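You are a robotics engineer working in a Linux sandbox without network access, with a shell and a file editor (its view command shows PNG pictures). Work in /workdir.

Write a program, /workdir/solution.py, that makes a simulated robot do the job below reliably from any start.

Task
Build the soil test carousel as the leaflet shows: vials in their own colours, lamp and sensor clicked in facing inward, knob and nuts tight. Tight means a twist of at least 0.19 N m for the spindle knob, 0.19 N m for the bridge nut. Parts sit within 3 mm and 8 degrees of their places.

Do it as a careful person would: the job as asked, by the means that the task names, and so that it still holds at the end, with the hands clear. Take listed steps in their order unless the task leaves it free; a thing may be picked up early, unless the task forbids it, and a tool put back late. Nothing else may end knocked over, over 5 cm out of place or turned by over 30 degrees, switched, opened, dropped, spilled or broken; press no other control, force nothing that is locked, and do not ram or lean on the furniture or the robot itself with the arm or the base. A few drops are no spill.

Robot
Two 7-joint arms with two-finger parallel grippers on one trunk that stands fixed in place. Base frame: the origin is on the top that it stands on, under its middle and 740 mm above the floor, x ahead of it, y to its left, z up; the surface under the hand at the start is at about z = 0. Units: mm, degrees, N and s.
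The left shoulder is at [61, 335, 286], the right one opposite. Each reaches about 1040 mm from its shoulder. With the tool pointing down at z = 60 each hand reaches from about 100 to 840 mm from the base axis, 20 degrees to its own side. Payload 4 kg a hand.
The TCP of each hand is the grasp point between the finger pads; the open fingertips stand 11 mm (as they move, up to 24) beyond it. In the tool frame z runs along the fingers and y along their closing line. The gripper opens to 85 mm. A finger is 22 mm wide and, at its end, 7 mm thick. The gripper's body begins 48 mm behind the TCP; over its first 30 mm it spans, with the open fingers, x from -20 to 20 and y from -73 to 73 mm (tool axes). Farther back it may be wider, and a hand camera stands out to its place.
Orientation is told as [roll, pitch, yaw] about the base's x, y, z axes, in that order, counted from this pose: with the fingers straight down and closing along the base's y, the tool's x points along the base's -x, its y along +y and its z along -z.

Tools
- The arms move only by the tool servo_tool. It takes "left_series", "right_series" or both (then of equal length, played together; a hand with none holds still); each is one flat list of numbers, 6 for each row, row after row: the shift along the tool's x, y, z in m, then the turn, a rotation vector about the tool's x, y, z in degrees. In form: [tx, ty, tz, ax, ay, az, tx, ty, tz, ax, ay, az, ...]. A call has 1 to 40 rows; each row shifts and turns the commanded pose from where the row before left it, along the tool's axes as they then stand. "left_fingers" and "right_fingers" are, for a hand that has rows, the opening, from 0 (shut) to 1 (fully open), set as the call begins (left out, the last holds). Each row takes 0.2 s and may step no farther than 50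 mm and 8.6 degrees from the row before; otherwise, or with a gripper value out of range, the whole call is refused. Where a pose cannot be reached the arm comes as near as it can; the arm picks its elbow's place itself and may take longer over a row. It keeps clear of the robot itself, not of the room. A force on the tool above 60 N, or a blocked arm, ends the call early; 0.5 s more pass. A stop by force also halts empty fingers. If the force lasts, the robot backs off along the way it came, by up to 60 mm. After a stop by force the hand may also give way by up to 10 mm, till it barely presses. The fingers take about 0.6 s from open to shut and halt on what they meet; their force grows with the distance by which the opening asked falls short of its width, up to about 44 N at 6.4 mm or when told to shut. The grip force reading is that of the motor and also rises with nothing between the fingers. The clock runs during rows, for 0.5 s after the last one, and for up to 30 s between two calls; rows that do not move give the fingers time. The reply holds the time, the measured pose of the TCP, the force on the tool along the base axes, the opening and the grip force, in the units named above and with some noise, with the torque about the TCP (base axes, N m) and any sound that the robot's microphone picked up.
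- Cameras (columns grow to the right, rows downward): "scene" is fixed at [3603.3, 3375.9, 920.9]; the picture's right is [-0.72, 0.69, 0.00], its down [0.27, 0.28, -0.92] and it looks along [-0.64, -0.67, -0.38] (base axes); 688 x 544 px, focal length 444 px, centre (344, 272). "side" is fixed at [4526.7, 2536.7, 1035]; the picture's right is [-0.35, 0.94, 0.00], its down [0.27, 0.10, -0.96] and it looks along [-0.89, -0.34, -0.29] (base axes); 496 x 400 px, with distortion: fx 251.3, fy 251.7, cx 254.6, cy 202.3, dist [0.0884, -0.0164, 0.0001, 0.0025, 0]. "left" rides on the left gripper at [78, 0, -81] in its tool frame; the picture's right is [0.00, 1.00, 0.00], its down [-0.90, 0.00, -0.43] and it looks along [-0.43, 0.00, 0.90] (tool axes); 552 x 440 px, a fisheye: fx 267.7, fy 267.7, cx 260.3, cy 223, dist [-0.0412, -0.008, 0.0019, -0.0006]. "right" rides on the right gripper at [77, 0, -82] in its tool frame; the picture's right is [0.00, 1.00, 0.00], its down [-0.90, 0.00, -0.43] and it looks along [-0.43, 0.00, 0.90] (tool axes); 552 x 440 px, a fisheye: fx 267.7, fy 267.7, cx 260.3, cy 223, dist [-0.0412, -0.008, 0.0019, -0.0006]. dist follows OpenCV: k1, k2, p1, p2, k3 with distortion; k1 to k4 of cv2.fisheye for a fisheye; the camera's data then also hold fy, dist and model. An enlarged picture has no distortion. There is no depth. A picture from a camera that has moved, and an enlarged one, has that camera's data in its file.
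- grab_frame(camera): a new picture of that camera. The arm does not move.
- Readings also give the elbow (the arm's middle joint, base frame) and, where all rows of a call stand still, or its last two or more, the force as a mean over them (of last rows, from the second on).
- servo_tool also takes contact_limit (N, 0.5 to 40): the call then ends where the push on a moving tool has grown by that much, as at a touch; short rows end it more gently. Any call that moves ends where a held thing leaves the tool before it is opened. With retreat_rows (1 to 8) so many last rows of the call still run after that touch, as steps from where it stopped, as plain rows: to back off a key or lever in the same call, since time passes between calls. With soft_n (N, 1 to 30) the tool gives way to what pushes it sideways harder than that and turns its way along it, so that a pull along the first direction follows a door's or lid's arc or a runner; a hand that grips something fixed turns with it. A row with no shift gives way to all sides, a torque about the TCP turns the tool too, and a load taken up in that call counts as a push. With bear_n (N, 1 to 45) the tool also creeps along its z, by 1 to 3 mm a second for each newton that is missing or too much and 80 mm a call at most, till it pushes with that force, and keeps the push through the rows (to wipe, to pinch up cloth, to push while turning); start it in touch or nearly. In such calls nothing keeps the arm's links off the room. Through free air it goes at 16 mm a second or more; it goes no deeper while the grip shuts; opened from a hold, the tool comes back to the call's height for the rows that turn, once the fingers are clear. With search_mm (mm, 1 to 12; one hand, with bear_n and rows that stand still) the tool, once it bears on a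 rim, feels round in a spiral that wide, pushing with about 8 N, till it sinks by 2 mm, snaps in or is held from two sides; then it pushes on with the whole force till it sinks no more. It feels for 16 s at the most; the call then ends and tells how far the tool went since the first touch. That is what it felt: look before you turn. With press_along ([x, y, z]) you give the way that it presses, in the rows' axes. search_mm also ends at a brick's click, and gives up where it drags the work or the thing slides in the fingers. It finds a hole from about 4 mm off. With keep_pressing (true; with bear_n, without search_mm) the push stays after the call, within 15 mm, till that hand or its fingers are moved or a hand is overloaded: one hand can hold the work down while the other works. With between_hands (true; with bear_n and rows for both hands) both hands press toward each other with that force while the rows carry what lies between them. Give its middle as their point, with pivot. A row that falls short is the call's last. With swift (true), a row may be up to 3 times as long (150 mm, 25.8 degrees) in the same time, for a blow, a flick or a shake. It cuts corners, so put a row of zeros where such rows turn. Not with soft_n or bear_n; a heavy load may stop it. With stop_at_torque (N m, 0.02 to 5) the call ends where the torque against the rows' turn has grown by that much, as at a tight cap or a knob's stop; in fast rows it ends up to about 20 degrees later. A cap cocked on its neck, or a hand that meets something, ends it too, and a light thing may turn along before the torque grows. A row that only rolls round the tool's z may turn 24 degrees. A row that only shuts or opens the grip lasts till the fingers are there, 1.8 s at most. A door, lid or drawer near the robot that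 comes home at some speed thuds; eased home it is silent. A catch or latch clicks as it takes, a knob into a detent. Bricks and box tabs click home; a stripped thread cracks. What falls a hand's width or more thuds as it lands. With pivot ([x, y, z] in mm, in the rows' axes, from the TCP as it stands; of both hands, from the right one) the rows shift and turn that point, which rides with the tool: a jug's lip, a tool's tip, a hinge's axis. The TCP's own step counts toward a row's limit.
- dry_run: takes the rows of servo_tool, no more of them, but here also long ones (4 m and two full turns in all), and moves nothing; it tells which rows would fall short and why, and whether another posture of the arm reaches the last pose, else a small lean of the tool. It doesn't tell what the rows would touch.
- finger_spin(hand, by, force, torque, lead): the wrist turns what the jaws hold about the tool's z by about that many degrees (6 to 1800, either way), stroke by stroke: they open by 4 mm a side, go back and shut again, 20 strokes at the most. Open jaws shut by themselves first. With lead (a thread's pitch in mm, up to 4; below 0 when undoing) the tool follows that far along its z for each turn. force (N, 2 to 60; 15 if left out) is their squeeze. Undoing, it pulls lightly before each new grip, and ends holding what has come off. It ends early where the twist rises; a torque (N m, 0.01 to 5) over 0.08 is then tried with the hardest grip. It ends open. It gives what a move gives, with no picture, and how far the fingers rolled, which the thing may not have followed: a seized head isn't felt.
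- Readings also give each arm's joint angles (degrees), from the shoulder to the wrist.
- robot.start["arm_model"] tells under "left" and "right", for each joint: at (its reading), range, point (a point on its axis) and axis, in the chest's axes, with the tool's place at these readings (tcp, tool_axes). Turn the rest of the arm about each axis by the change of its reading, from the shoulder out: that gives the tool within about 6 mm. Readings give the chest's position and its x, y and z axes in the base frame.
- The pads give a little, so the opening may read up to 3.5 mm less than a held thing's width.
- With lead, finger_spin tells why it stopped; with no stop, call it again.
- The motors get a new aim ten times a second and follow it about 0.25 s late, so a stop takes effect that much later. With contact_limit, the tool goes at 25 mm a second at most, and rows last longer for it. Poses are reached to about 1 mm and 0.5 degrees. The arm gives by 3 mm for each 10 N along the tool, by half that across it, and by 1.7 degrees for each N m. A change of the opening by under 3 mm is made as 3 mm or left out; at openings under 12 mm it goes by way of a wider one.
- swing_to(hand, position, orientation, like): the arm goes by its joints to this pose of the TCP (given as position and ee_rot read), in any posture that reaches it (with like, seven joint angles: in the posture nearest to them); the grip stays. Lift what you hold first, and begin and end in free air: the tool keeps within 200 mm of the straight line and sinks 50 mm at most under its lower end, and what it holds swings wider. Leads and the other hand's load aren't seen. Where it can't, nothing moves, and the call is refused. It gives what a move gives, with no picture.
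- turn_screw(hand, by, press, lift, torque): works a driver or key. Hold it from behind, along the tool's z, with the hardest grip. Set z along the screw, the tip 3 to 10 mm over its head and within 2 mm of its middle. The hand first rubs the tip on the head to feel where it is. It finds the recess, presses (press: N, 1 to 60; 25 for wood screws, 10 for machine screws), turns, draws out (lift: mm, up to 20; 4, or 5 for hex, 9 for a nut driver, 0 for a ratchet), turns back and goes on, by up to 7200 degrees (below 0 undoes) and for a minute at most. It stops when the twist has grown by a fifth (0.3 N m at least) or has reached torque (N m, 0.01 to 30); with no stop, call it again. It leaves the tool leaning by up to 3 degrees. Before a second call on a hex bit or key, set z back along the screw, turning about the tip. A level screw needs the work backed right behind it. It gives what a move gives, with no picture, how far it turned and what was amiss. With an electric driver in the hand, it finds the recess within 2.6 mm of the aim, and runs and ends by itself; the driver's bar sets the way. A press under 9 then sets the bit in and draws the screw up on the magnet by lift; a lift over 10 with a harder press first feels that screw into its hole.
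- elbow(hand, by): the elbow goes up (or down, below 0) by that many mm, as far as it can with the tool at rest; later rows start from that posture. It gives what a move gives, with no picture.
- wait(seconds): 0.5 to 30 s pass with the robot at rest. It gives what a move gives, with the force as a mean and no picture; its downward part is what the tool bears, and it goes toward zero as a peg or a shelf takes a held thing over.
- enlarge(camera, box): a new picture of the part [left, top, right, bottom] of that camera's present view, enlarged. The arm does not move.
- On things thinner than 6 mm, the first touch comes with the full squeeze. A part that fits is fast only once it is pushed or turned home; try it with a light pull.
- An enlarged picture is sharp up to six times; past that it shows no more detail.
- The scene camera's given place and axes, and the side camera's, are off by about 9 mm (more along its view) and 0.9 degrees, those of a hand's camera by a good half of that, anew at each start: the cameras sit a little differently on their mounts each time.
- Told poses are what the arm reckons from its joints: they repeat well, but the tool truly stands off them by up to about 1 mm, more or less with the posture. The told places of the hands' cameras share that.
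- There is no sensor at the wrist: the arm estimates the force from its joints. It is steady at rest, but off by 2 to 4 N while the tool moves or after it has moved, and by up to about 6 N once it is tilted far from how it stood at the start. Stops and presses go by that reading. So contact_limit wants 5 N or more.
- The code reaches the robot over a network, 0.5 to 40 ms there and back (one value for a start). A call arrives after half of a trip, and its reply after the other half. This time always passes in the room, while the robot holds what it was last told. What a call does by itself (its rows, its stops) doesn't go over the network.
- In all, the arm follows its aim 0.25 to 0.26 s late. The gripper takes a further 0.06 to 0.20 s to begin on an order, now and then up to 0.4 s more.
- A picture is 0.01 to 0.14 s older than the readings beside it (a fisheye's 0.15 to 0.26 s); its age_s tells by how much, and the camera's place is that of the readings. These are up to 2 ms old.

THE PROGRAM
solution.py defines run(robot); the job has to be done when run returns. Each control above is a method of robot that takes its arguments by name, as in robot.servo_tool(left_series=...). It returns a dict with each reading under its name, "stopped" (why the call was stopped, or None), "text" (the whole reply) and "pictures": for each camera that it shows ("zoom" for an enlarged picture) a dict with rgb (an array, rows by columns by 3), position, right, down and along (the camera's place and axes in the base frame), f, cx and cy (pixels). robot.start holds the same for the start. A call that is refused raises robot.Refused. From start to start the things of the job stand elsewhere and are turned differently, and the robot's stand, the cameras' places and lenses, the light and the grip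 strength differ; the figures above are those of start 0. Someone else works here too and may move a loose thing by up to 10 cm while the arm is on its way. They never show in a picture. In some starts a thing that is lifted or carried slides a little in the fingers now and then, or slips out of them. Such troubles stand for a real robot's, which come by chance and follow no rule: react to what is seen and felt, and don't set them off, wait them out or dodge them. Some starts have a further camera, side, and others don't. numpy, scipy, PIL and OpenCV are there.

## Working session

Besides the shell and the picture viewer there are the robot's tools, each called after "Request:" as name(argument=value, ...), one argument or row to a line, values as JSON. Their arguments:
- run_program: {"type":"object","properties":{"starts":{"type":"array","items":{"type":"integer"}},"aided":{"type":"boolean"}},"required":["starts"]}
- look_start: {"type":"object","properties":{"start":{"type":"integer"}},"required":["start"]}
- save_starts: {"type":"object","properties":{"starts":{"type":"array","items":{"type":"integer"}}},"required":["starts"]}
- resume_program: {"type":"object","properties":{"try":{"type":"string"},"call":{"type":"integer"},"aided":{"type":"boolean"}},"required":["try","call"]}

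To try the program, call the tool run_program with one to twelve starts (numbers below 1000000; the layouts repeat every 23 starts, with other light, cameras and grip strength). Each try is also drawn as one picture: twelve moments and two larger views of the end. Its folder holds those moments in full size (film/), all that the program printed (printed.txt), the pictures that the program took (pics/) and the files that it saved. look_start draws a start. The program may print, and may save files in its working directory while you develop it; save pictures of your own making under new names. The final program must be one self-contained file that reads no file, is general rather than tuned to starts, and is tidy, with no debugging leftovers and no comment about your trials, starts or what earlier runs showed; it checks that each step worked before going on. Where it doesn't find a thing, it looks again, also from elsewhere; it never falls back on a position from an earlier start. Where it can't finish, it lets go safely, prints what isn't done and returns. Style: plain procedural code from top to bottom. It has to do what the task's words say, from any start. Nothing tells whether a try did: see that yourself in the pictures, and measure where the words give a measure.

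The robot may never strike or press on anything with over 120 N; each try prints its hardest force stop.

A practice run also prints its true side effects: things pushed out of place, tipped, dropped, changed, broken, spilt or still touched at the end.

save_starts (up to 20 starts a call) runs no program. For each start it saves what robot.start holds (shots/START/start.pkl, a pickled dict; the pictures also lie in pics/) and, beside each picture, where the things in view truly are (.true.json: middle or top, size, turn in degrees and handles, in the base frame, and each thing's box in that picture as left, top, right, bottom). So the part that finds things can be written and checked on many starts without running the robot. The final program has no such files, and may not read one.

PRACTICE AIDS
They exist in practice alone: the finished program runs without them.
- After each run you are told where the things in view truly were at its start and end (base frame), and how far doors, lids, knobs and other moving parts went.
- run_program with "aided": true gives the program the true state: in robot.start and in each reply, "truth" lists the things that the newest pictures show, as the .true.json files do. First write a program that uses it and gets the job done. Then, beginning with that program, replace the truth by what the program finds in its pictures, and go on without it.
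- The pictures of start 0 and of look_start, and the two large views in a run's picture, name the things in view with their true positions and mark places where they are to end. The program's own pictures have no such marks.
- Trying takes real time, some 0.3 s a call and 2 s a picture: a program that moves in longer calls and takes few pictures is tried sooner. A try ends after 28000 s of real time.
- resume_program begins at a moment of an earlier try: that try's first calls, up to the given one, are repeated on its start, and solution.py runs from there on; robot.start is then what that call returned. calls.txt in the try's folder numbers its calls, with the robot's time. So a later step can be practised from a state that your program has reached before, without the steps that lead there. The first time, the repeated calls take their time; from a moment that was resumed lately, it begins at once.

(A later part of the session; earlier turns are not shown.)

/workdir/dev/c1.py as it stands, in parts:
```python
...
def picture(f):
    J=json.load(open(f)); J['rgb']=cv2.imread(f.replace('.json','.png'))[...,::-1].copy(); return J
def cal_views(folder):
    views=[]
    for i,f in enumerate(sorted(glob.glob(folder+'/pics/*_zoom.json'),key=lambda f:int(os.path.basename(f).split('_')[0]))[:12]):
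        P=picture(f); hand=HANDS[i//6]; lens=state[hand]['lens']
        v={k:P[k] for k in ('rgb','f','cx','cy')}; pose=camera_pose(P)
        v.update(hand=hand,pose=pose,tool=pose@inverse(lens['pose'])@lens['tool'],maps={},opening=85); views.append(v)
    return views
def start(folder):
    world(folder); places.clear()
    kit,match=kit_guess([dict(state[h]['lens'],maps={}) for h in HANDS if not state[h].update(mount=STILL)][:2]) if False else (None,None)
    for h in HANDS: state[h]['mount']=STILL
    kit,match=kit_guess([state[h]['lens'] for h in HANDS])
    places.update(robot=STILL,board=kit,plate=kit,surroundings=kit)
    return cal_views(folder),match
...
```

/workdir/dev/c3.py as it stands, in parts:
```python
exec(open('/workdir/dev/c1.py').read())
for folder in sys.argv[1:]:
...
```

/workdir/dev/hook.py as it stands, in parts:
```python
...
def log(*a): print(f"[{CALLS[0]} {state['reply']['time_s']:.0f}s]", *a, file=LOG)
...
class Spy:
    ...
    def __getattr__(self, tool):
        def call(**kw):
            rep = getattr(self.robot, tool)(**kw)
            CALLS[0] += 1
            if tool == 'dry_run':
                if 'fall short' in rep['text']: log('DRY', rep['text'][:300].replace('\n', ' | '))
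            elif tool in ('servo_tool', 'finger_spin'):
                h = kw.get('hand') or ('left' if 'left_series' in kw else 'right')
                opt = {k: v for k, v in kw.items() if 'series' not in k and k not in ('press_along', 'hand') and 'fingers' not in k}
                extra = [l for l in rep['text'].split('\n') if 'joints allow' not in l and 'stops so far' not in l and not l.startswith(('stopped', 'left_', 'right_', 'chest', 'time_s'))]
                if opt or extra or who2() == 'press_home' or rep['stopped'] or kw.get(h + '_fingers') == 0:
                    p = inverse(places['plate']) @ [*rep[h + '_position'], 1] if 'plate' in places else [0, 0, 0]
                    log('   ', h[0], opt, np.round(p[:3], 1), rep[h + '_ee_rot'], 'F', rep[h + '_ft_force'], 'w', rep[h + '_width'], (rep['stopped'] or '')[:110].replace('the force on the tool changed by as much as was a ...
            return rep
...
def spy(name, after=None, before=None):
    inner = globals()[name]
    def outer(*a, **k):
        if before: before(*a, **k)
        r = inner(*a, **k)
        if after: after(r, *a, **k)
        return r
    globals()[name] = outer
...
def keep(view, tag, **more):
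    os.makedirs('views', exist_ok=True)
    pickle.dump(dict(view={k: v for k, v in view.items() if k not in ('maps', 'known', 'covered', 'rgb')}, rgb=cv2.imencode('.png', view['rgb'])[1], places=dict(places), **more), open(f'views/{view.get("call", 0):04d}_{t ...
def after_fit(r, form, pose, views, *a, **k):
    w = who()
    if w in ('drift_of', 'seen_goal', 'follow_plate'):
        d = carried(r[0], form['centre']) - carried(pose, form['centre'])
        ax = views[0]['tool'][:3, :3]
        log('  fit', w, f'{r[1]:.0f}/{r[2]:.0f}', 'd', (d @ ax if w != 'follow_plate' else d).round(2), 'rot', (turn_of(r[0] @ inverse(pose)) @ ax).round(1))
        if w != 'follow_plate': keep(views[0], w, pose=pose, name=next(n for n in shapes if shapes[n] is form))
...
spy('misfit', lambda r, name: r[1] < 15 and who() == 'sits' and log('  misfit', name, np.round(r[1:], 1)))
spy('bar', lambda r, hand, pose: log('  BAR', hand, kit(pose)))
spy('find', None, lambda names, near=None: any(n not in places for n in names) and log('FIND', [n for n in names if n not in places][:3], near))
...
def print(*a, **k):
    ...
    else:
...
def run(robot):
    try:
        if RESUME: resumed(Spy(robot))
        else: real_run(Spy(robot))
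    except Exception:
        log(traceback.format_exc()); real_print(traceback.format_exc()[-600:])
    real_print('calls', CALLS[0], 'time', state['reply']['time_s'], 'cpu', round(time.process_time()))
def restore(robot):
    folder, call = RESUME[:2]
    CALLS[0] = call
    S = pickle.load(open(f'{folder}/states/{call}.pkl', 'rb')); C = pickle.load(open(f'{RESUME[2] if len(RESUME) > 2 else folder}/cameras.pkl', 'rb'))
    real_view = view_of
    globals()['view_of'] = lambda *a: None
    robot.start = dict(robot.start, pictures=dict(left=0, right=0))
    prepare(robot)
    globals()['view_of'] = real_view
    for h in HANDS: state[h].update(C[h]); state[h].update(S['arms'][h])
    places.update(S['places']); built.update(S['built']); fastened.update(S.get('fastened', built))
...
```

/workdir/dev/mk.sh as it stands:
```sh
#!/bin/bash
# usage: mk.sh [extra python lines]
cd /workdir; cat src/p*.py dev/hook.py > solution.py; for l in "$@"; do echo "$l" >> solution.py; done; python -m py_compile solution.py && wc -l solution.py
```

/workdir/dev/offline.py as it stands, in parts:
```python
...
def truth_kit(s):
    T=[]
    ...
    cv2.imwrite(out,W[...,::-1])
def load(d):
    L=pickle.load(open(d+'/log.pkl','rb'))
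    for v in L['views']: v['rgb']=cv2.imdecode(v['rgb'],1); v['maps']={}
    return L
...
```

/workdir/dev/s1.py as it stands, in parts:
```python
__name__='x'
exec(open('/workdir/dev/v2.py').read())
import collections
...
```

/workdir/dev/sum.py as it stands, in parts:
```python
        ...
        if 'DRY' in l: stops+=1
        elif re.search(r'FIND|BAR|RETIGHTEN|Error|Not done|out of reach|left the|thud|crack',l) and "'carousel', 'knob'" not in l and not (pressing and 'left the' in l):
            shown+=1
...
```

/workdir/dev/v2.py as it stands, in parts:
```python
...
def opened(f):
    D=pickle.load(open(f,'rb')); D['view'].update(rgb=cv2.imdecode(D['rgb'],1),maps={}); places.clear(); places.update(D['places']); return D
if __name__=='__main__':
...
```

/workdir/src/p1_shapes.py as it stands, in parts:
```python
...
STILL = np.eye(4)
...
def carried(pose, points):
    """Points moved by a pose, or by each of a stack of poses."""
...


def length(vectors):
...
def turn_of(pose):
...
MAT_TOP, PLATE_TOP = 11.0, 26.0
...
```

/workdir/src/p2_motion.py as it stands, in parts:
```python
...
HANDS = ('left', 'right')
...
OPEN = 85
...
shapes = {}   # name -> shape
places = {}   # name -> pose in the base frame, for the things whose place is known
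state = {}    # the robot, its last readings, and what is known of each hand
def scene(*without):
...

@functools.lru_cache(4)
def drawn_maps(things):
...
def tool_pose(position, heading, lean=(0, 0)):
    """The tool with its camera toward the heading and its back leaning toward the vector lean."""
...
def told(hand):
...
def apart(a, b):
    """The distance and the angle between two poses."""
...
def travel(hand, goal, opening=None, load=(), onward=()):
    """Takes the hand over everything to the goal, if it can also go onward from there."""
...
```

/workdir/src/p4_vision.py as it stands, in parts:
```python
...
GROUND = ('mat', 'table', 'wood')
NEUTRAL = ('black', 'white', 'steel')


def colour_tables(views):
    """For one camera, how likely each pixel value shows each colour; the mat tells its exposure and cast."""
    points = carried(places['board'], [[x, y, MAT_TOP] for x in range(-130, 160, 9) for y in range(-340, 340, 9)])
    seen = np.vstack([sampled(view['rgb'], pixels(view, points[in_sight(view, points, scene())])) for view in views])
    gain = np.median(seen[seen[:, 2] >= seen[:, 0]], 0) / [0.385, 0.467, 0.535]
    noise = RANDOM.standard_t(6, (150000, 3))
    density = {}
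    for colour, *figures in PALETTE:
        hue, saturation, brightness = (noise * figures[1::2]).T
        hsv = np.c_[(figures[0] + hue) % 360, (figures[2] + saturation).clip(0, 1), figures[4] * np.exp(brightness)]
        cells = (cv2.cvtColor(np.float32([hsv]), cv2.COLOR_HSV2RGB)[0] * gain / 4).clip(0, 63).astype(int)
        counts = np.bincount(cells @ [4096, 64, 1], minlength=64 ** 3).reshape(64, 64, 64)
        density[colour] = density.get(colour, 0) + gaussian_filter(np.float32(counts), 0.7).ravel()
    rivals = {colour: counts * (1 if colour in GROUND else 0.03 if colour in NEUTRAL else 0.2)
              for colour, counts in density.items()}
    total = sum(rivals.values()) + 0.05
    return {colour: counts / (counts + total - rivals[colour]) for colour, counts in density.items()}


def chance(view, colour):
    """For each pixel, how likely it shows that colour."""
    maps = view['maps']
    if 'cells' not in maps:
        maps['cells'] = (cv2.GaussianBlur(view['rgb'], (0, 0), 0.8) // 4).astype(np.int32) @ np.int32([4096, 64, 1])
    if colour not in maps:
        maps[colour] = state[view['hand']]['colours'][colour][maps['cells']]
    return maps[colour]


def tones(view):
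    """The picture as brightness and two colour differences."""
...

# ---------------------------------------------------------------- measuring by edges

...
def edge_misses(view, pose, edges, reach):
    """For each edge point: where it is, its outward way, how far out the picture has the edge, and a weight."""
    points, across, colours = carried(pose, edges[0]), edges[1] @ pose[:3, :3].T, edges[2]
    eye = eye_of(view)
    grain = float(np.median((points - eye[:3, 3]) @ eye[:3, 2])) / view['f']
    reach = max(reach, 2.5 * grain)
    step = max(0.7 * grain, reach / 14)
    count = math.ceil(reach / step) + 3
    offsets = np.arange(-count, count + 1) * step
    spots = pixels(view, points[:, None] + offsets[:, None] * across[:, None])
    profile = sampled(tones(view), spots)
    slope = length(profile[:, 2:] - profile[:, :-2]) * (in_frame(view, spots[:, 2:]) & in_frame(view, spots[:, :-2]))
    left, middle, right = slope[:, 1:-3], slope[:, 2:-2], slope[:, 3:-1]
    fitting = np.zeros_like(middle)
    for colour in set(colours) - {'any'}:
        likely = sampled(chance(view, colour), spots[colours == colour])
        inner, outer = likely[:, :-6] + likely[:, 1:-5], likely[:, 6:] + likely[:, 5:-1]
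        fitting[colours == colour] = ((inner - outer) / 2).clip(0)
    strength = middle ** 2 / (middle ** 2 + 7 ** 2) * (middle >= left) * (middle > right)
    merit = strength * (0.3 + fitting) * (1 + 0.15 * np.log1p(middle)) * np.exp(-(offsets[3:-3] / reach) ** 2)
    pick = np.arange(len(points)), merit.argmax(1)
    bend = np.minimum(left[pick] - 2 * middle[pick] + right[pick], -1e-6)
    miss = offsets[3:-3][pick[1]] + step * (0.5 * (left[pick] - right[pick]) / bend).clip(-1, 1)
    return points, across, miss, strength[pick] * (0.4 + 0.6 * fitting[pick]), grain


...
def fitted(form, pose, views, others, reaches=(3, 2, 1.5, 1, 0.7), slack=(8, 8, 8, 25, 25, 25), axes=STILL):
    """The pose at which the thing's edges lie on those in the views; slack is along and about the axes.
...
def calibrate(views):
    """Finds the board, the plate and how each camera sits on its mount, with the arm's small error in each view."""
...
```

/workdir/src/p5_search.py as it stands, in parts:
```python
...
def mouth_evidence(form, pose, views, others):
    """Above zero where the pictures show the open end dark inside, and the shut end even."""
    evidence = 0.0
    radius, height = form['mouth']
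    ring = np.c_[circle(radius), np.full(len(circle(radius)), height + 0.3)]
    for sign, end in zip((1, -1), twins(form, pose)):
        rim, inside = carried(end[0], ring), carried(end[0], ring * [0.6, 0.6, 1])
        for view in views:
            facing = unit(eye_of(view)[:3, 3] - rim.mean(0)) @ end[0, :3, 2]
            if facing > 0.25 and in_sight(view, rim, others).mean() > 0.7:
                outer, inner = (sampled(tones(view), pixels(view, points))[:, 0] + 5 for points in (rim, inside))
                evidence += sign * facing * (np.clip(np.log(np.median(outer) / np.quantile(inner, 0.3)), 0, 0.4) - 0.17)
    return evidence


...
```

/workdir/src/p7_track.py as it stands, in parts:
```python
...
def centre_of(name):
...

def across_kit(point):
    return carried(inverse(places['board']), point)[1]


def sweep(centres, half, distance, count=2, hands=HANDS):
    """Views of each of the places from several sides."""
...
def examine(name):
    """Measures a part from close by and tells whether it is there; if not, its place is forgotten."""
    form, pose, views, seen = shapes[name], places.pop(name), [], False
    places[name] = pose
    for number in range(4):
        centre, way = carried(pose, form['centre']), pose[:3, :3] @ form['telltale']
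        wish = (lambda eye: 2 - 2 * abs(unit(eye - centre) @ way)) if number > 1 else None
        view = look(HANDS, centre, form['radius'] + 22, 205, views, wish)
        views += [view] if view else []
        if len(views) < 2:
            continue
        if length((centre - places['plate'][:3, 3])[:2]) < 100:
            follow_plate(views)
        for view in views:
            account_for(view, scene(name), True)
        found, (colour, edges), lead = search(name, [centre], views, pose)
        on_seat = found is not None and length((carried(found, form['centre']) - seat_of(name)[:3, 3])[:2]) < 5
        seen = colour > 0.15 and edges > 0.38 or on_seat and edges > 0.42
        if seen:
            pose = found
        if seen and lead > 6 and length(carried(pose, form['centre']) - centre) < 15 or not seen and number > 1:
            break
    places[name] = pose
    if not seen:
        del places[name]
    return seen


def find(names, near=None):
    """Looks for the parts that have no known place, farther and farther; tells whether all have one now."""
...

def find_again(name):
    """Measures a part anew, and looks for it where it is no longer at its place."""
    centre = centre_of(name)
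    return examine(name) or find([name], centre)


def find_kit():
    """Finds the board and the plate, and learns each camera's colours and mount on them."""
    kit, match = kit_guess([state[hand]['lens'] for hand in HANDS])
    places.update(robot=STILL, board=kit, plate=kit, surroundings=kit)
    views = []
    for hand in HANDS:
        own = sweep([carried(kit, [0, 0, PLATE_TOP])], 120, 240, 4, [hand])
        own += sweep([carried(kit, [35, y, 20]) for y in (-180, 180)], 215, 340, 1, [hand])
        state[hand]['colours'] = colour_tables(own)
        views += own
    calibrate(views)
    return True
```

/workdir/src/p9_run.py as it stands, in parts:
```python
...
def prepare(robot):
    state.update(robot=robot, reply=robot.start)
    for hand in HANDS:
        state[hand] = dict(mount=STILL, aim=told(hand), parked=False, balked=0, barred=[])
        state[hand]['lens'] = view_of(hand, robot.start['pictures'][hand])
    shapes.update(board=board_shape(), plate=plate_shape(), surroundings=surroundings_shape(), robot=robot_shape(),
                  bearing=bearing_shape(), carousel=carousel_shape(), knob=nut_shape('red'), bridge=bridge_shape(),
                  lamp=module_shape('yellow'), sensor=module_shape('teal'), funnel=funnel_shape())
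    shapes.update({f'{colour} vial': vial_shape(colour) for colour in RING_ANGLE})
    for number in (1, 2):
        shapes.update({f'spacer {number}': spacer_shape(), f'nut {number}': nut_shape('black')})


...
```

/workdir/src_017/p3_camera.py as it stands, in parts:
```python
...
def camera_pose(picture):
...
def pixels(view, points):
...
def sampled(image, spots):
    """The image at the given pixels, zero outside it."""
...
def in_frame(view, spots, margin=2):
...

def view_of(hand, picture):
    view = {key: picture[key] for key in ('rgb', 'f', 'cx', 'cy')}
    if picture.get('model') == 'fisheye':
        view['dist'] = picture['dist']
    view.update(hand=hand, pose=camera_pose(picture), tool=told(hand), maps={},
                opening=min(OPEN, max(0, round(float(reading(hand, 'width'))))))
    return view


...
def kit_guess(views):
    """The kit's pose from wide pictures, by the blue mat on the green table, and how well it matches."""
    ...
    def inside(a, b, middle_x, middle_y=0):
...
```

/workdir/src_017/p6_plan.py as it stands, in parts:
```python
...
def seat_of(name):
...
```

```bash
cd /workdir; python - <<'EOF'
s=open('src/p7_track.py').read()
s=s.replace("""        on_seat = found is not None and length((carried(found, form['centre']) - seat_of(name)[:3, 3])[:2]) < 5
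        seen = colour > 0.15 and edges > 0.38 or on_seat and edges > 0.42
""","""        expected = found is not None and over_seat(name, carried(found, form['centre']), 5)
        seen = colour > 0.15 and edges > 0.38 or expected and colour > -0.15 and edges > 0.31
""")
s=s.replace("""def across_kit(point):""","""def over_seat(name, point, within):
    return length((point - seat_of(name)[:3, 3])[:2]) < within


def across_kit(point):""")
a=s.index('def find_again(')
s=s[:a]+'''def find_again(name):
    """Measures a part anew, and looks for it where it is no longer at its place."""
    centre = centre_of(name)
    if examine(name):
        return True
    if over_seat(name, centre, 15):
        places[name] = seat_of(name)
        examine(name)
    return find([name], centre)


def settle_kit(kit):
    """Learns each camera's colours and mount on a kit near that pose; tells whether the plate is there."""
    places.update(board=kit, plate=kit, surroundings=kit)
    views = []
    for hand in HANDS:
        own = sweep([carried(kit, [0, 0, PLATE_TOP])], 120, 240, 5, [hand])
        own += sweep([carried(kit, [35, y, 20]) for y in (-180, 180)], 215, 340, 1, [hand])
        if len(own) < 3:
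            return False
        state[hand].update(mount=STILL, colours=colour_tables(own))
        views += own
    calibrate(views)
    _, borne, count = fitted(shapes['plate'], places['plate'], views, scene('plate'), (1, 0.7))
    return borne > 0.35 * count


def find_kit():
    """Finds the board and the plate, with more wide pictures where the first do not do; tells whether it did."""
    views = [state[hand]['lens'] for hand in HANDS]
    for ahead, aside in [(350, 100), (450, 350), (550, 0), (300, 450)]:
        kit, match = kit_guess(views)
        if match > 0.25 and settle_kit(kit):
            return True
        for hand, side in zip(HANDS, (1, -1)):
            if travel(hand, tool_pose([ahead, aside * side, 400], 180 - 60 * side), OPEN):
                views.append(view_of(hand, state['robot'].grab_frame(camera=hand)['pictures'][hand]))
    return False
'''
open('src/p7_track.py','w').write(s)
s=open('src/p9_run.py').read()
s=s.replace("""    shapes.update({f'{colour} vial'""","""    places['robot'] = STILL
    shapes.update({f'{colour} vial'""")
open('src/p9_run.py','w').write(s)
s=open('dev/hook.py').read()
s=s.replace("if w in ('drift_of', 'seen_goal', 'follow_plate'):","if w == 'settle_kit': log('  kit fit', f'{r[1]:.0f}/{r[2]:.0f}')\n    if w in ('drift_of', 'seen_goal', 'follow_plate'):")
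s=s.replace("            elif tool in ('servo_tool', 'finger_spin'):","            elif tool == 'swing_to': log('SWING', kw['hand'], rep[kw['hand'] + '_joint angles'], rep['stopped'])\n            elif tool in ('servo_tool', 'finger_spin'):")
s=s.replace("spy('bar',","spy('kit_guess', lambda r, v: log('guess', r[0][:2, 3], turn_of(r[0])[2], round(r[1], 2)))\nspy('bar',")
open('dev/hook.py','w').write(s)
s=open('dev/sum.py').read()
s=s.replace("FIND|BAR|","FIND|BAR|SWING|")
open('dev/sum.py','w').write(s)
EOF
cat > dev/k1.py <<'EOF'
exec(open('/workdir/dev/offline.py').read())
for s in range(23):
    S=pickle.load(open(f'/workdir/shots/{s}/start.pkl','rb')); state.update(reply=S)
    for h in HANDS: state[h]=dict(mount=STILL)
    k,m=kit_guess([view_of(h,S['pictures'][h]) for h in HANDS]); print(s,round(m,2),np.round(apart(k,truth_kit(s))),end=' | ')
EOF
OMP_NUM_THREADS=1 timeout 500 python dev/k1.py; dev/mk.sh
```

```text
0 0.68 [6. 0.] | 1 0.73 [5. 0.] | 2 0.67 [6. 0.] | 3 0.68 [7. 0.] | 4 0.71 [2. 0.] | 5 0.75 [2. 0.] | 6 0.74 [4. 0.] | 7 0.74 [8. 0.] | 8 0.76 [2. 0.] | 9 0.78 [4. 0.] | 10 0.65 [6. 0.] | 11 0.73 [4. 0.] | 12 0.74 [6. 0.] | 13 0.65 [1. 0.] | 14 0.66 [4. 0.] | 15 0.73 [4. 0.] | 16 0.69 [4. 0.] | 17 0.7 [6. 0.] | 18 0.73 [3. 0.] | 19 0.8 [2. 0.] | 20 0.74 [8. 0.] | 21 0.67 [3. 0.] | 22 0.77 [2. 0.] | 1897 solution.py
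```

```bash
cd /workdir; sed -i 's/180 - 60 \* side/90 * side/' src/p7_track.py; dev/mk.sh
```

```text
1897 solution.py
```

Request:
run_program(
  starts=[25,27,28,30,31,32,33,34,35,36,37,42],
)

```text
start 25: the simulator could not run this start; take another

start 27: the program ran to its end; ended at 1074 s after 538 calls; force stops 0; side effects: none; picture: runs/019_start27/film.png
truly, at the start (base frame, mm): spindle bearing middle [715.0, 14.0, 17.0], turned -43.0 degrees; vial carousel middle [744.0, -171.0, 35.0], turned -165.0 degrees; red vial middle [475.0, 259.0, 37.0], turned -152.0 degrees; orange vial middle [503.0, 37.0, 37.0], turned -8.0 degrees; yellow vial middle [619.0, 32.0, 37.0], turned -161.0 degrees; green vial middle [662.0, 208.0, 37.0], turned -125.0 degrees; blue vial middle [561.0, 274.0, 26.0], turned -34.0 degrees; purple vial middle [453.0, 34.0, 37.0], turned -27.0 degrees; long spacer middle [500.0, -415.0, 52.0], turned 90.0 degrees; long spacer middle [500.0, 215.0, 52.0], turned 90.0 degrees; funnel bridge middle [575.0, 128.0, 29.0], turned 90.0 degrees; feed funnel middle [674.0, 276.0, 26.0], turned 22.0 degrees; spindle knob middle [751.0, -277.0, 23.0], turned 161.0 degrees; test lamp middle [648.0, -504.0, 15.0], turned 174.0 degrees; colour sensor middle [683.0, 95.0, 37.0], turned 180.0 degrees; bridge nut middle [733.0, -359.0, 23.0], turned 2.0 degrees
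truly, at the end (base frame, mm): spindle bearing middle [588.0, -100.0, 87.0], turned -164.0 degrees; vial carousel middle [744.0, -171.0, 35.0], turned -165.0 degrees; red vial middle [475.0, 259.0, 37.0], turned -152.0 degrees; orange vial middle [503.0, 37.0, 37.0], turned -8.0 degrees; yellow vial middle [619.0, 32.0, 37.0], turned -161.0 degrees; green vial middle [662.0, 208.0, 37.0], turned -125.0 degrees; blue vial middle [561.0, 274.0, 26.0], turned -34.0 degrees; purple vial middle [453.0, 34.0, 37.0], turned -27.0 degrees; long spacer middle [500.0, -415.0, 52.0], turned 90.0 degrees; long spacer middle [500.0, 215.0, 52.0], turned 90.0 degrees; funnel bridge middle [575.0, 128.0, 29.0], turned 90.0 degrees; feed funnel middle [674.0, 276.0, 26.0], turned 22.0 degrees; spindle knob middle [751.0, -277.0, 23.0], turned 161.0 degrees; test lamp middle [648.0, -504.0, 15.0], turned 174.0 degrees; colour sensor middle [683.0, 95.0, 37.0], turned 180.0 degrees; bridge nut middle [733.0, -359.0, 23.0], turned 2.0 degrees
Not done: bearing, carousel, knob, green vial, yellow vial, orange vial, red vial, purple vial, blue vial, lamp, sensor, spacer 1, spacer 2, bridge, nut 1, nut 2, funnel.
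calls 538 time 1073.7 cpu 190

start 28: the program ran to its end; ended at 1055 s after 539 calls; force stops 0; side effects: none; picture: runs/019_start28/film.png
truly, at the start (base frame, mm): spindle bearing middle [674.0, 27.0, 12.0], turned 168.0 degrees; vial carousel middle [425.0, -235.0, 35.0], turned 115.0 degrees; red vial middle [348.0, 252.0, 37.0], turned -37.0 degrees; orange vial middle [607.0, 343.0, 9.0], turned -178.0 degrees; yellow vial middle [693.0, 139.0, 9.0], turned -91.0 degrees; green vial middle [513.0, 151.0, 37.0], turned -117.0 degrees; blue vial middle [434.0, 231.0, 37.0], turned 99.0 degrees; purple vial middle [373.0, 201.0, 37.0], turned 136.0 degrees; long spacer middle [400.0, -365.0, 52.0], turned 90.0 degrees; long spacer middle [400.0, 265.0, 52.0], turned 90.0 degrees; funnel bridge middle [475.0, 178.0, 29.0], turned 90.0 degrees; feed funnel middle [462.0, 359.0, 26.0], turned -23.0 degrees; spindle knob middle [438.0, -360.0, 23.0], turned -168.0 degrees; test lamp middle [490.0, -366.0, 26.0], turned 3.0 degrees; colour sensor middle [372.0, 329.0, 15.0], turned 90.0 degrees; bridge nut middle [558.0, -321.0, 23.0], turned 48.0 degrees
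truly, at the end (base frame, mm): spindle bearing middle [487.0, -50.0, 87.0], turned 70.0 degrees; vial carousel middle [425.0, -235.0, 35.0], turned 115.0 degrees; red vial middle [348.0, 252.0, 37.0], turned -37.0 degrees; orange vial middle [607.0, 343.0, 9.0], turned -178.0 degrees; yellow vial middle [693.0, 139.0, 9.0], turned -91.0 degrees; green vial middle [513.0, 151.0, 37.0], turned -117.0 degrees; blue vial middle [434.0, 231.0, 37.0], turned 99.0 degrees; purple vial middle [373.0, 201.0, 37.0], turned 136.0 degrees; long spacer middle [400.0, -365.0, 52.0], turned 90.0 degrees; long spacer middle [400.0, 265.0, 52.0], turned 90.0 degrees; funnel bridge middle [475.0, 178.0, 29.0], turned 90.0 degrees; feed funnel middle [462.0, 359.0, 26.0], turned -23.0 degrees; spindle knob middle [438.0, -360.0, 23.0], turned -168.0 degrees; test lamp middle [490.0, -366.0, 26.0], turned 2.0 degrees; colour sensor middle [372.0, 329.0, 15.0], turned 90.0 degrees; bridge nut middle [558.0, -321.0, 23.0], turned 48.0 degrees
Not done: bearing, carousel, knob, green vial, yellow vial, orange vial, red vial, purple vial, blue vial, lamp, sensor, spacer 1, spacer 2, bridge, nut 1, nut 2, funnel.
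calls 539 time 1055.5 cpu 181

start 30: the program ran to its end; ended at 912 s after 536 calls; force stops 0; side effects: none; picture: runs/019_start30/film.png
truly, at the start (base frame, mm): spindle bearing middle [759.0, -75.0, 17.0], turned 34.0 degrees; vial carousel middle [525.0, -385.0, 35.0], turned 115.0 degrees; red vial middle [658.0, 121.0, 37.0], turned 44.0 degrees; orange vial middle [795.0, -9.0, 9.0], turned -86.0 degrees; yellow vial middle [532.0, 76.0, 37.0], turned 29.0 degrees; green vial middle [565.0, 205.0, 26.0], turned 167.0 degrees; blue vial middle [507.0, 229.0, 9.0], turned -14.0 degrees; purple vial middle [467.0, 89.0, 37.0], turned 137.0 degrees; long spacer middle [500.0, -515.0, 52.0], turned 90.0 degrees; long spacer middle [500.0, 115.0, 52.0], turned 90.0 degrees; funnel bridge middle [575.0, 28.0, 29.0], turned 90.0 degrees; feed funnel middle [465.0, -53.0, 37.0], turned -5.0 degrees; spindle knob middle [659.0, -395.0, 23.0], turned -82.0 degrees; test lamp middle [692.0, -591.0, 15.0], turned -74.0 degrees; colour sensor middle [673.0, 182.0, 14.0], turned -53.0 degrees; bridge nut middle [656.0, -491.0, 23.0], turned -170.0 degrees
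truly, at the end (base frame, mm): spindle bearing middle [588.0, -200.0, 87.0], turned -110.0 degrees; vial carousel middle [525.0, -385.0, 35.0], turned 115.0 degrees; red vial middle [658.0, 121.0, 37.0], turned 44.0 degrees; orange vial middle [795.0, -9.0, 9.0], turned -86.0 degrees; yellow vial middle [532.0, 76.0, 37.0], turned 29.0 degrees; green vial middle [565.0, 205.0, 26.0], turned 167.0 degrees; blue vial middle [507.0, 229.0, 9.0], turned -14.0 degrees; purple vial middle [467.0, 89.0, 37.0], turned 137.0 degrees; long spacer middle [500.0, -515.0, 52.0], turned 90.0 degrees; long spacer middle [500.0, 115.0, 52.0], turned 90.0 degrees; funnel bridge middle [575.0, 28.0, 29.0], turned 90.0 degrees; feed funnel middle [465.0, -53.0, 37.0], turned -5.0 degrees; spindle knob middle [659.0, -395.0, 23.0], turned -82.0 degrees; test lamp middle [692.0, -591.0, 15.0], turned -74.0 degrees; colour sensor middle [673.0, 182.0, 14.0], turned -53.0 degrees; bridge nut middle [656.0, -491.0, 23.0], turned -170.0 degrees
Not done: bearing, carousel, knob, green vial, yellow vial, orange vial, red vial, purple vial, blue vial, lamp, sensor, spacer 1, spacer 2, bridge, nut 1, nut 2, funnel.
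calls 536 time 912.2 cpu 211

start 31: the program ran to its end; ended at 1160 s after 594 calls; force stops 0; side effects: none; picture: runs/019_start31/film.png
truly, at the start (base frame, mm): spindle bearing middle [496.0, 163.0, 17.0], turned -44.0 degrees; vial carousel middle [596.0, -204.0, 35.0], turned 105.0 degrees; red vial middle [151.0, 187.0, 26.0], turned -2.0 degrees; orange vial middle [423.0, 190.0, 37.0], turned 146.0 degrees; yellow vial middle [286.0, 348.0, 26.0], turned 154.0 degrees; green vial middle [335.0, 370.0, 26.0], turned -172.0 degrees; blue vial middle [465.0, 251.0, 37.0], turned 71.0 degrees; purple vial middle [182.0, 108.0, 37.0], turned -10.0 degrees; long spacer middle [647.0, -294.0, 52.0], turned 135.0 degrees; long spacer middle [202.0, 152.0, 52.0], turned 135.0 degrees; funnel bridge middle [316.0, 143.0, 29.0], turned 135.0 degrees; feed funnel middle [250.0, 76.0, 37.0], turned -68.0 degrees; spindle knob middle [649.0, -44.0, 23.0], turned 69.0 degrees; test lamp middle [752.0, -287.0, 15.0], turned -35.0 degrees; colour sensor middle [428.0, 341.0, 15.0], turned 72.0 degrees; bridge nut middle [713.0, -108.0, 23.0], turned -168.0 degrees
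truly, at the end (base frame, mm): spindle bearing middle [486.0, -9.0, 87.0], turned -92.0 degrees; vial carousel middle [596.0, -204.0, 35.0], turned 105.0 degrees; red vial middle [151.0, 187.0, 26.0], turned -2.0 degrees; orange vial middle [423.0, 190.0, 37.0], turned 146.0 degrees; yellow vial middle [286.0, 348.0, 26.0], turned 154.0 degrees; green vial middle [335.0, 370.0, 26.0], turned -172.0 degrees; blue vial middle [465.0, 251.0, 37.0], turned 71.0 degrees; purple vial middle [182.0, 108.0, 37.0], turned -10.0 degrees; long spacer middle [647.0, -294.0, 52.0], turned 135.0 degrees; long spacer middle [202.0, 152.0, 52.0], turned 135.0 degrees; funnel bridge middle [316.0, 143.0, 29.0], turned 135.0 degrees; feed funnel middle [250.0, 76.0, 37.0], turned -68.0 degrees; spindle knob middle [649.0, -44.0, 23.0], turned 69.0 degrees; test lamp middle [752.0, -287.0, 15.0], turned -35.0 degrees; colour sensor middle [428.0, 341.0, 15.0], turned 72.0 degrees; bridge nut middle [713.0, -108.0, 23.0], turned -168.0 degrees
Not done: bearing, carousel, knob, green vial, yellow vial, orange vial, red vial, purple vial, blue vial, lamp, sensor, spacer 1, spacer 2, bridge, nut 1, nut 2, funnel.
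calls 594 time 1159.5 cpu 186

start 32: the simulator could not run this start; take another

start 33: the simulator could not run this start; take another

start 34: the program ran to its end; ended at 1005 s after 507 calls; force stops 0; side effects: none; picture: runs/019_start34/film.png
truly, at the start (base frame, mm): spindle bearing middle [693.0, -204.0, 17.0], turned 95.0 degrees; vial carousel middle [525.0, -385.0, 35.0], turned 115.0 degrees; red vial middle [739.0, 180.0, 26.0], turned 164.0 degrees; orange vial middle [461.0, 21.0, 37.0], turned -111.0 degrees; yellow vial middle [505.0, 77.0, 37.0], turned -72.0 degrees; green vial middle [747.0, 70.0, 37.0], turned 178.0 degrees; blue vial middle [786.0, -36.0, 9.0], turned -90.0 degrees; purple vial middle [622.0, 68.0, 37.0], turned -27.0 degrees; long spacer middle [500.0, -515.0, 52.0], turned 90.0 degrees; long spacer middle [500.0, 115.0, 52.0], turned 90.0 degrees; funnel bridge middle [575.0, 28.0, 29.0], turned 90.0 degrees; feed funnel middle [610.0, 199.0, 26.0], turned 143.0 degrees; spindle knob middle [728.0, -265.0, 23.0], turned 124.0 degrees; test lamp middle [736.0, -603.0, 15.0], turned 155.0 degrees; colour sensor middle [676.0, 121.0, 25.0], turned -162.0 degrees; bridge nut middle [584.0, -553.0, 23.0], turned 104.0 degrees
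truly, at the end (base frame, mm): spindle bearing middle [588.0, -200.0, 87.0], turned 44.0 degrees; vial carousel middle [525.0, -385.0, 35.0], turned 115.0 degrees; red vial middle [739.0, 180.0, 26.0], turned 164.0 degrees; orange vial middle [461.0, 21.0, 37.0], turned -111.0 degrees; yellow vial middle [505.0, 77.0, 37.0], turned -73.0 degrees; green vial middle [747.0, 70.0, 37.0], turned 178.0 degrees; blue vial middle [786.0, -36.0, 9.0], turned -90.0 degrees; purple vial middle [622.0, 68.0, 37.0], turned -27.0 degrees; long spacer middle [500.0, -515.0, 52.0], turned 90.0 degrees; long spacer middle [500.0, 115.0, 52.0], turned 90.0 degrees; funnel bridge middle [575.0, 28.0, 29.0], turned 90.0 degrees; feed funnel middle [610.0, 199.0, 26.0], turned 143.0 degrees; spindle knob middle [728.0, -265.0, 23.0], turned 124.0 degrees; test lamp middle [736.0, -603.0, 15.0], turned 155.0 degrees; colour sensor middle [676.0, 121.0, 25.0], turned -162.0 degrees; bridge nut middle [584.0, -553.0, 23.0], turned 104.0 degrees
Not done: bearing, carousel, knob, green vial, yellow vial, orange vial, red vial, purple vial, blue vial, lamp, sensor, spacer 1, spacer 2, bridge, nut 1, nut 2, funnel.
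calls 507 time 1005.0 cpu 182

start 35: the simulator could not run this start; take another

start 36: the simulator could not run this start; take another

start 37: the simulator could not run this start; take another

start 42: the program ran to its end; ended at 1078 s after 591 calls; force stops 0; side effects: none; picture: runs/019_start42/film.png
truly, at the start (base frame, mm): spindle bearing middle [654.0, -236.0, 17.0], turned -137.0 degrees; vial carousel middle [467.0, -372.0, 35.0], turned 8.0 degrees; red vial middle [596.0, 248.0, 26.0], turned 90.0 degrees; orange vial middle [398.0, 140.0, 37.0], turned -149.0 degrees; yellow vial middle [634.0, 248.0, 26.0], turned 66.0 degrees; green vial middle [695.0, 19.0, 37.0], turned 178.0 degrees; blue vial middle [436.0, 107.0, 37.0], turned 121.0 degrees; purple vial middle [562.0, 28.0, 37.0], turned -167.0 degrees; long spacer middle [450.0, -465.0, 52.0], turned 90.0 degrees; long spacer middle [450.0, 165.0, 52.0], turned 90.0 degrees; funnel bridge middle [525.0, 78.0, 29.0], turned 90.0 degrees; feed funnel middle [717.0, 132.0, 26.0], turned 22.0 degrees; spindle knob middle [639.0, -49.0, 23.0], turned -94.0 degrees; test lamp middle [703.0, -375.0, 26.0], turned 31.0 degrees; colour sensor middle [407.0, 246.0, 15.0], turned 60.0 degrees; bridge nut middle [704.0, -573.0, 12.0], turned 57.0 degrees
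truly, at the end (base frame, mm): spindle bearing middle [538.0, -150.0, 87.0], turned -70.0 degrees; vial carousel middle [467.0, -372.0, 35.0], turned 8.0 degrees; red vial middle [596.0, 248.0, 26.0], turned 90.0 degrees; orange vial middle [398.0, 140.0, 37.0], turned -149.0 degrees; yellow vial middle [634.0, 248.0, 26.0], turned 66.0 degrees; green vial middle [695.0, 19.0, 37.0], turned 178.0 degrees; blue vial middle [436.0, 107.0, 37.0], turned 121.0 degrees; purple vial middle [562.0, 28.0, 37.0], turned -167.0 degrees; long spacer middle [450.0, -465.0, 52.0], turned 90.0 degrees; long spacer middle [450.0, 165.0, 52.0], turned 90.0 degrees; funnel bridge middle [525.0, 78.0, 29.0], turned 90.0 degrees; feed funnel middle [717.0, 132.0, 26.0], turned 22.0 degrees; spindle knob middle [639.0, -49.0, 23.0], turned -94.0 degrees; test lamp middle [703.0, -375.0, 26.0], turned 31.0 degrees; colour sensor middle [407.0, 246.0, 15.0], turned 60.0 degrees; bridge nut middle [704.0, -573.0, 12.0], turned 57.0 degrees
Not done: bearing, carousel, knob, green vial, yellow vial, orange vial, red vial, purple vial, blue vial, lamp, sensor, spacer 1, spacer 2, bridge, nut 1, nut 2, funnel.
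calls 591 time 1078.0 cpu 184
```

```bash
cd /workdir; ls runs | grep 019; for d in runs/019_start25 runs/019_start32; do ls $d; tail -n 2 $d/log.txt | cut -c1-200; done; n=$(grep "MOVE bearing" runs/019_start27/log.txt | head -1 | sed -E 's/\[([0-9]+).*/\1/'); awk -v a=$n '{n=substr($1,2)+0} n>=a' runs/019_start27/log.txt | sed -E 's/ +/ /g' | cut -c1-170 | head -40; dmesg 2>/dev/null | tail -5
```

```text
019_start25
019_start27
019_start28
019_start30
019_start31
019_start32
019_start33
019_start34
019_start35
019_start36
019_start37
019_start42
cameras.pkl
log.txt
pics
printed.txt
solution.py
[77 176s]   search funnel 10 (-81.9,168.5,15.9 t66.1) [0.88 0.69] 55.1
[77 176s]   search lamp 10 (95.8,-220.7,21.1 t89.9) [0.62 0.7 ] 21.5
log.txt
pics
printed.txt
solution.py
[0 0s] guess [ 590. -202.] 0.0 0.67
[2 8s] SWING right [-68.1, 6.9, 0.4, 97.5, 0.2, 75.7, 38.6] None
[184 435s] search lamp 2 (33.4,-399.7,12.1 t90.0) [0.82 0.62] 14.2
[184 435s] MOVE bearing right upright cost 5.0 lean 10/10 w33/48 grasp [-3.7 0. 27.1] from (126.9,112.7,23.1 t180.0) to (69.7,-209.8,11.0 t0.0) cpu 163
[187 442s] fit drift_of 70/106 d [ 1.92 -0.59 0.35] rot [ 0. -0. -0.]
[188 442s] r {'contact_limit': 10} [125.9 110.6 64.3] [0.3, 10.1, -89.5] F [-1.4, 1.0, -0.2] w 48.4 
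[189 444s] r {'contact_limit': 8} [125.5 111.4 38.6] [0.2, 10.0, -89.5] F [-1.3, 0.6, 2.8] w 48.4 
[194 451s] r {} [125.5 110.1 38.1] [0.2, 10.1, -89.5] F [-0.5, 0.8, 2.7] w 33.6 
[199 461s] grasp bearing 53/114 x1.0 y-0.0 z0.1 a-0.1
[201 464s] r {'contact_limit': 5} [ 65. -207. 38.9] [0.2, 9.9, 149.8] F [-1.6, -0.2, 2.7] w 33.6 stopped in row 12 (right hand): the force on the tool changed by as much 
[202 467s] r {'contact_limit': 5} [ 64.8 -206.8 38.9] [0.1, 9.9, 150.0] F [-1.6, -0.2, 1.6] w 33.6 stopped in row 5 (right hand): F~ 
[210 479s] search bearing 2 (67.9,-208.5,10.9 t0.0) [0.57 0.69] 142.2
[210 479s] MOVE bearing right seat cost 0.9 lean 0/0 w33/48 grasp [ 0. 0. 25.4] from (67.9,-208.5,10.9 t0.0) to (0.0,-0.0,26.0 t0.0) cpu 165
[213 487s] fit drift_of 69/116 d [-0.44 0.56 -0.04] rot [-0.1 -0.3 -0. ]
[214 487s] r {'contact_limit': 10} [ 67.2 -207.8 61.4] [0.0, 0.0, 98.4] F [2.0, 0.4, 2.0] w 48.1 
[215 488s] r {'contact_limit': 8} [ 67.7 -208. 35.9] [0.0, 0.0, 98.4] F [1.2, 0.9, 2.4] w 48.1 
[220 495s] r {} [ 67.1 -208.1 36.2] [0.1, 0.0, 98.4] F [1.2, 0.5, 0.9] w 33.9 
[225 503s] grasp bearing 57/116 x-0.1 y0.3 z-0.1 a-0.4
[226 503s] fit seen_goal 83/162 d [ 0.31 1.16 -0.03] rot [-0. -0. -0.1]
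[226 503s] goal (-1.1,-0.5,26.0 t0.0)
[228 506s] r {'contact_limit': 7} [ -0.3 -0.1 105.8] [-0.2, 0.4, 98.1] F [-1.6, -1.1, 7.0] w 33.9 
[228 509s] insert bearing True (-0.5,-0.1,80.5 t0.2)
[237 521s] fit follow_plate 40/76 d [-0.72 -0.4 0. ] rot [ 0. -0. 0.1]
[237 521s] search bearing 2 (0.2,-0.3,81.3 t0.0) [-1.34 0.65] 95.6
[240 526s] fit follow_plate 48/100 d [0.04 0.13 0. ] rot [ 0. -0. 0.]
[240 526s] search bearing 3 (0.3,-0.3,81.1 t0.0) [-1.33 0.58] 88.9
[246 536s] fit follow_plate 16/42 d [0.67 0.93 0. ] rot [0. 0. 0.]
[246 536s] search bearing 2 (2.4,-17.6,27.9 t0.0) [0.02 0.18] 81.9
[249 541s] fit follow_plate 17/49 d [-0.04 -0.04 -0. ] rot [-0. -0. -0.]
[249 541s] search bearing 3 (-0.7,-0.8,28.5 t0.0) [-0.09 0.14] 76.2
[249 541s] FIND ['bearing'] [ 587.17 -100.74 86.46]
[259 567s] search bearing 3 (-0.5,-2.1,77.2 t0.0) [0.29 0.63] 134.6
[265 578s] fit follow_plate 38/71 d [-0.3 -0.48 -0. ] rot [-0. 0. -0.1]
[265 578s] search bearing 2 (0.3,-0.1,80.1 t0.0) [-1.26 0.55] 87.5
[268 587s] fit follow_plate 56/103 d [ 0.48 0.7 -0. ] rot [ 0. -0. 0.]
[268 587s] search bearing 3 (-0.0,-0.7,91.9 t180.0) [-1.28 0.56] 88.1
[299 643s] search bearing 10 (-1.5,-0.7,80.3 t1.0) [-1.32 0.64] 90.8
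[305 653s] fit follow_plate 31/58 d [ 0.35 -0.11 0. ] rot [ 0. 0. -0.3]
[305 653s] search bearing 2 (-1.1,-0.3,82.0 t0.0) [-1.33 0.64] 95.5
[308 659s] fit follow_plate 59/106 d [-0.32 -0.13 0. ] rot [ 0. 0. -0.]
[308 659s] search bearing 3 (-0.9,-0.5,81.6 t0.0) [-1.33 0.57] 88.4
[393 801s] search bearing 28 (-0.6,-1.9,79.2 t0.0) [0.07 0.61] 126.9
```

```bash
cd /workdir; for s in 25 27 28 30 31 32 33 34 35 36 37 42; do d=runs/019_start$s; echo $s $(stat -c %y $d/solution.py | cut -c12-19) $(stat -c %y $d/log.txt | cut -c12-19) $(ls $d/pics | wc -l) $(grep -c SWING $d/log.txt) $(grep "kit fit" $d/log.txt | sed 's/.*fit//') ; done; grep -h "SWING" runs/019_start*/log.txt | head -5; python dev/sum.py runs/019_start{27,28,30,31,34,42} | grep -v "FIND \['bearing" | cut -c1-150 | head -40
```

```text
25 05:38:34 06:06:24 56 0 313/513
27 05:39:25 06:29:37 342 1 323/536
28 05:39:16 06:29:24 338 1 325/528
30 05:38:33 06:27:14 338 1 323/531
31 05:39:21 06:31:55 386 2 321/526
32 05:40:22 05:40:43 36 1
33 05:38:33 05:41:11 56 1 334/531
34 05:39:29 06:27:52 330 2 323/521
35 05:40:09 05:40:12 36 0
36 05:40:17 05:40:37 36 1
37 05:38:36 06:06:21 56 0 315/516
42 05:40:30 06:31:27 386 0 308/513
[513 1012s] SWING right [-72.7, 7.2, -4.4, 97.2, 0.4, 75.9, 38.2] None
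[539 1051s] SWING left [-68.6, 7.0, 0.1, 97.4, 0.1, 75.8, 38.5] None
[386 625s] SWING right [-68.0, 6.7, 0.9, 97.7, -0.2, 75.5, 38.9] None
[435 846s] SWING right [-68.8, 6.9, -0.2, 97.6, 0.1, 75.7, 38.7] None
[594 1154s] SWING left [-72.0, 7.2, -3.8, 97.2, 0.5, 75.9, 38.0] None
== runs/019_start27 {'bearing': 2}
   bearing | [513 1012s] SWING right [-72.7, 7.2, -4.4, 97.2, 0.4, 75.9, 38.2] None
   bearing | [538 1074s] Not done: bearing, carousel, knob, green vial, yellow vial, orange vial, red vial, purple vial, blue vial, lamp, sensor, spac
   dry refusals 0 | ['[538 1074s] Not done: bearing, carousel, knob, green vial, yellow vial, orange vial, red vial, purple vial, blue vial, lamp, sen
== runs/019_start28 {'bearing': 2}
   bearing | [539 1051s] SWING left [-68.6, 7.0, 0.1, 97.4, 0.1, 75.8, 38.5] None
   bearing | [539 1056s] Not done: bearing, carousel, knob, green vial, yellow vial, orange vial, red vial, purple vial, blue vial, lamp, sensor, spac
   dry refusals 0 | ['[539 1056s] Not done: bearing, carousel, knob, green vial, yellow vial, orange vial, red vial, purple vial, blue vial, lamp, sen
== runs/019_start30 {'bearing': 2}
   bearing | [386 625s] SWING right [-68.0, 6.7, 0.9, 97.7, -0.2, 75.5, 38.9] None
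   bearing | [536 912s] Not done: bearing, carousel, knob, green vial, yellow vial, orange vial, red vial, purple vial, blue vial, lamp, sensor, space
   dry refusals 0 | ['[536 912s] Not done: bearing, carousel, knob, green vial, yellow vial, orange vial, red vial, purple vial, blue vial, lamp, sens
== runs/019_start31 {}
   bearing | [435 846s] SWING right [-68.8, 6.9, -0.2, 97.6, 0.1, 75.7, 38.7] None
   bearing | [594 1154s] SWING left [-72.0, 7.2, -3.8, 97.2, 0.5, 75.9, 38.0] None
   bearing | [594 1160s] Not done: bearing, carousel, knob, green vial, yellow vial, orange vial, red vial, purple vial, blue vial, lamp, sensor, spac
   dry refusals 0 | ['[594 1160s] Not done: bearing, carousel, knob, green vial, yellow vial, orange vial, red vial, purple vial, blue vial, lamp, sen
== runs/019_start34 {}
    | [86 268s] SWING right [-72.5, 7.2, -4.2, 97.1, 0.6, 76.0, 38.3] None
   bearing | [492 954s] SWING right [-71.4, 6.7, -3.1, 97.7, 0.4, 75.3, 38.3] None
   bearing | [507 1005s] Not done: bearing, carousel, knob, green vial, yellow vial, orange vial, red vial, purple vial, blue vial, lamp, sensor, spac
   dry refusals 0 | ['[507 1005s] Not done: bearing, carousel, knob, green vial, yellow vial, orange vial, red vial, purple vial, blue vial, lamp, sen
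== runs/019_start42 {}
   bearing | [591 1078s] Not done: bearing, carousel, knob, green vial, yellow vial, orange vial, red vial, purple vial, blue vial, lamp, sensor, spac
   dry refusals 0 | ['[591 1078s] Not done: bearing, carousel, knob, green vial, yellow vial, orange vial, red vial, purple vial, blue vial, lamp, sen
```

```bash
cd /workdir; python - <<'EOF'
def sub(f,a,b):
    s=open(f).read(); assert a in s,(f,a); open(f,'w').write(s.replace(a,b))
sub('src/p7_track.py',"expected and colour > -0.15 and edges > 0.31","expected and edges > 0.31")
s=open('src/p4_vision.py').read()
a=s.index('def chance('); b=s.index('# ---------------------------------------------------------------- measuring by edges')
s=s[:a]+'''def chance(view, colour, cells=None):
    """For each pixel, or for each of the given colour cells, how likely it shows that colour."""
    return state[view['hand']]['colours'][colour][view['cells'] if cells is None else cells]


'''+s[b:]
open('src/p4_vision.py','w').write(s)
sub('src/p4_vision.py',"NEUTRAL = ('black', 'white', 'steel')\n","NEUTRAL = ('black', 'white', 'steel')\nTONES = np.float32([[0.3, 0.3, 0.3], [0.8, -0.8, 0], [0.4, 0.4, -0.8]]).T   # brightness and two colour differences\n")
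sub('src/p4_vision.py',"""        cells = (cv2.cvtColor(np.float32([hsv]), cv2.COLOR_HSV2RGB)[0] * gain / 4).clip(0, 63).astype(int)
        counts = np.bincount(cells @ [4096, 64, 1], minlength=64 ** 3).reshape(64, 64, 64)
""","""        cells = colour_cells(cv2.cvtColor(np.float32([hsv]), cv2.COLOR_HSV2RGB)[0] * gain)
        counts = np.bincount(cells, minlength=64 ** 3).reshape(64, 64, 64)
""")
sub('src/p4_vision.py',"""    profile = sampled(tones(view), spots)
    slope = length(profile[:, 2:] - profile[:, :-2]) * (in_frame(view, spots[:, 2:]) & in_frame(view, spots[:, :-2]))
""","""    profile, inside = sampled(view['smooth'], spots), in_frame(view, spots)
    slope = length((profile[:, 2:] - profile[:, :-2]) @ TONES) * (inside[:, 2:] & inside[:, :-2])
""")
sub('src/p4_vision.py',"likely = sampled(chance(view, colour), spots[colours == colour])","likely = chance(view, colour, colour_cells(profile[colours == colour]))")
sub('src/p5_search.py',"outer, inner = (sampled(tones(view), pixels(view, points))[:, 0] + 5 for points in (rim, inside))","outer, inner = (sampled(view['smooth'], pixels(view, points)) @ TONES[:, 0] + 5 for points in (rim, inside))")
sub('src/p3_camera.py',"""def view_of(hand, picture):""",'''def colour_cells(rgb):
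    """Colours numbered by their cell in a cube of 64 steps a side."""
    return (rgb / 4).clip(0, 63).astype(np.int32) @ np.int32([4096, 64, 1])


def view_of(hand, picture):''')
sub('src/p3_camera.py',"""    view.update(hand=hand, pose=camera_pose(picture), tool=told(hand), maps={},
""","""    smooth = cv2.GaussianBlur(np.float32(picture['rgb']), (0, 0), 0.8)
    view.update(hand=hand, pose=camera_pose(picture), tool=told(hand), smooth=smooth, cells=colour_cells(smooth),
""")
sub('src/p2_motion.py',"@functools.lru_cache(4)","@functools.lru_cache(3)")
sub('dev/hook.py',"('maps', 'known', 'covered', 'rgb')","('smooth', 'cells', 'known', 'covered', 'rgb')")
sub('dev/hook.py',"'cpu', round(time.process_time()))","'cpu', round(time.process_time()), 'MB', __import__('resource').getrusage(0).ru_maxrss // 1024)")
sub('dev/hook.py',"state[h].update(S['arms'][h])","state[h].update(S['arms'][h]); state[h].setdefault('balked', 0)")
sub('dev/offline.py',"def load(d):","def prepared(v):\n    v['smooth']=cv2.GaussianBlur(np.float32(v['rgb']),(0,0),.8); v['cells']=colour_cells(v['smooth']); return v\ndef load(d):")
sub('dev/offline.py',"v['maps']={}","prepared(v)")
sub('dev/v2.py',"D['view'].update(rgb=cv2.imdecode(D['rgb'],1),maps={});","D['view'].update(rgb=cv2.imdecode(D['rgb'],1)); prepared(D['view']);")
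sub('dev/c1.py',"views.append(v)","views.append(prepared(v))")
EOF
grep -n "maps\b" src/p3*.py src/p4*.py | head; OMP_NUM_THREADS=1 timeout 550 /usr/bin/time -f "%e s %M KB" python dev/s1.py runs/017_start6 | awk '{print $2,$3,$5,$6,$7,$8,$9,$10,$11}' | head -20
```

```text
src/p3_camera.py:77:    free = sunk(carried(poses, points), height_maps()[2]) < -15timeout: failed to run command ‘/usr/bin/time’: No such file or directory
```

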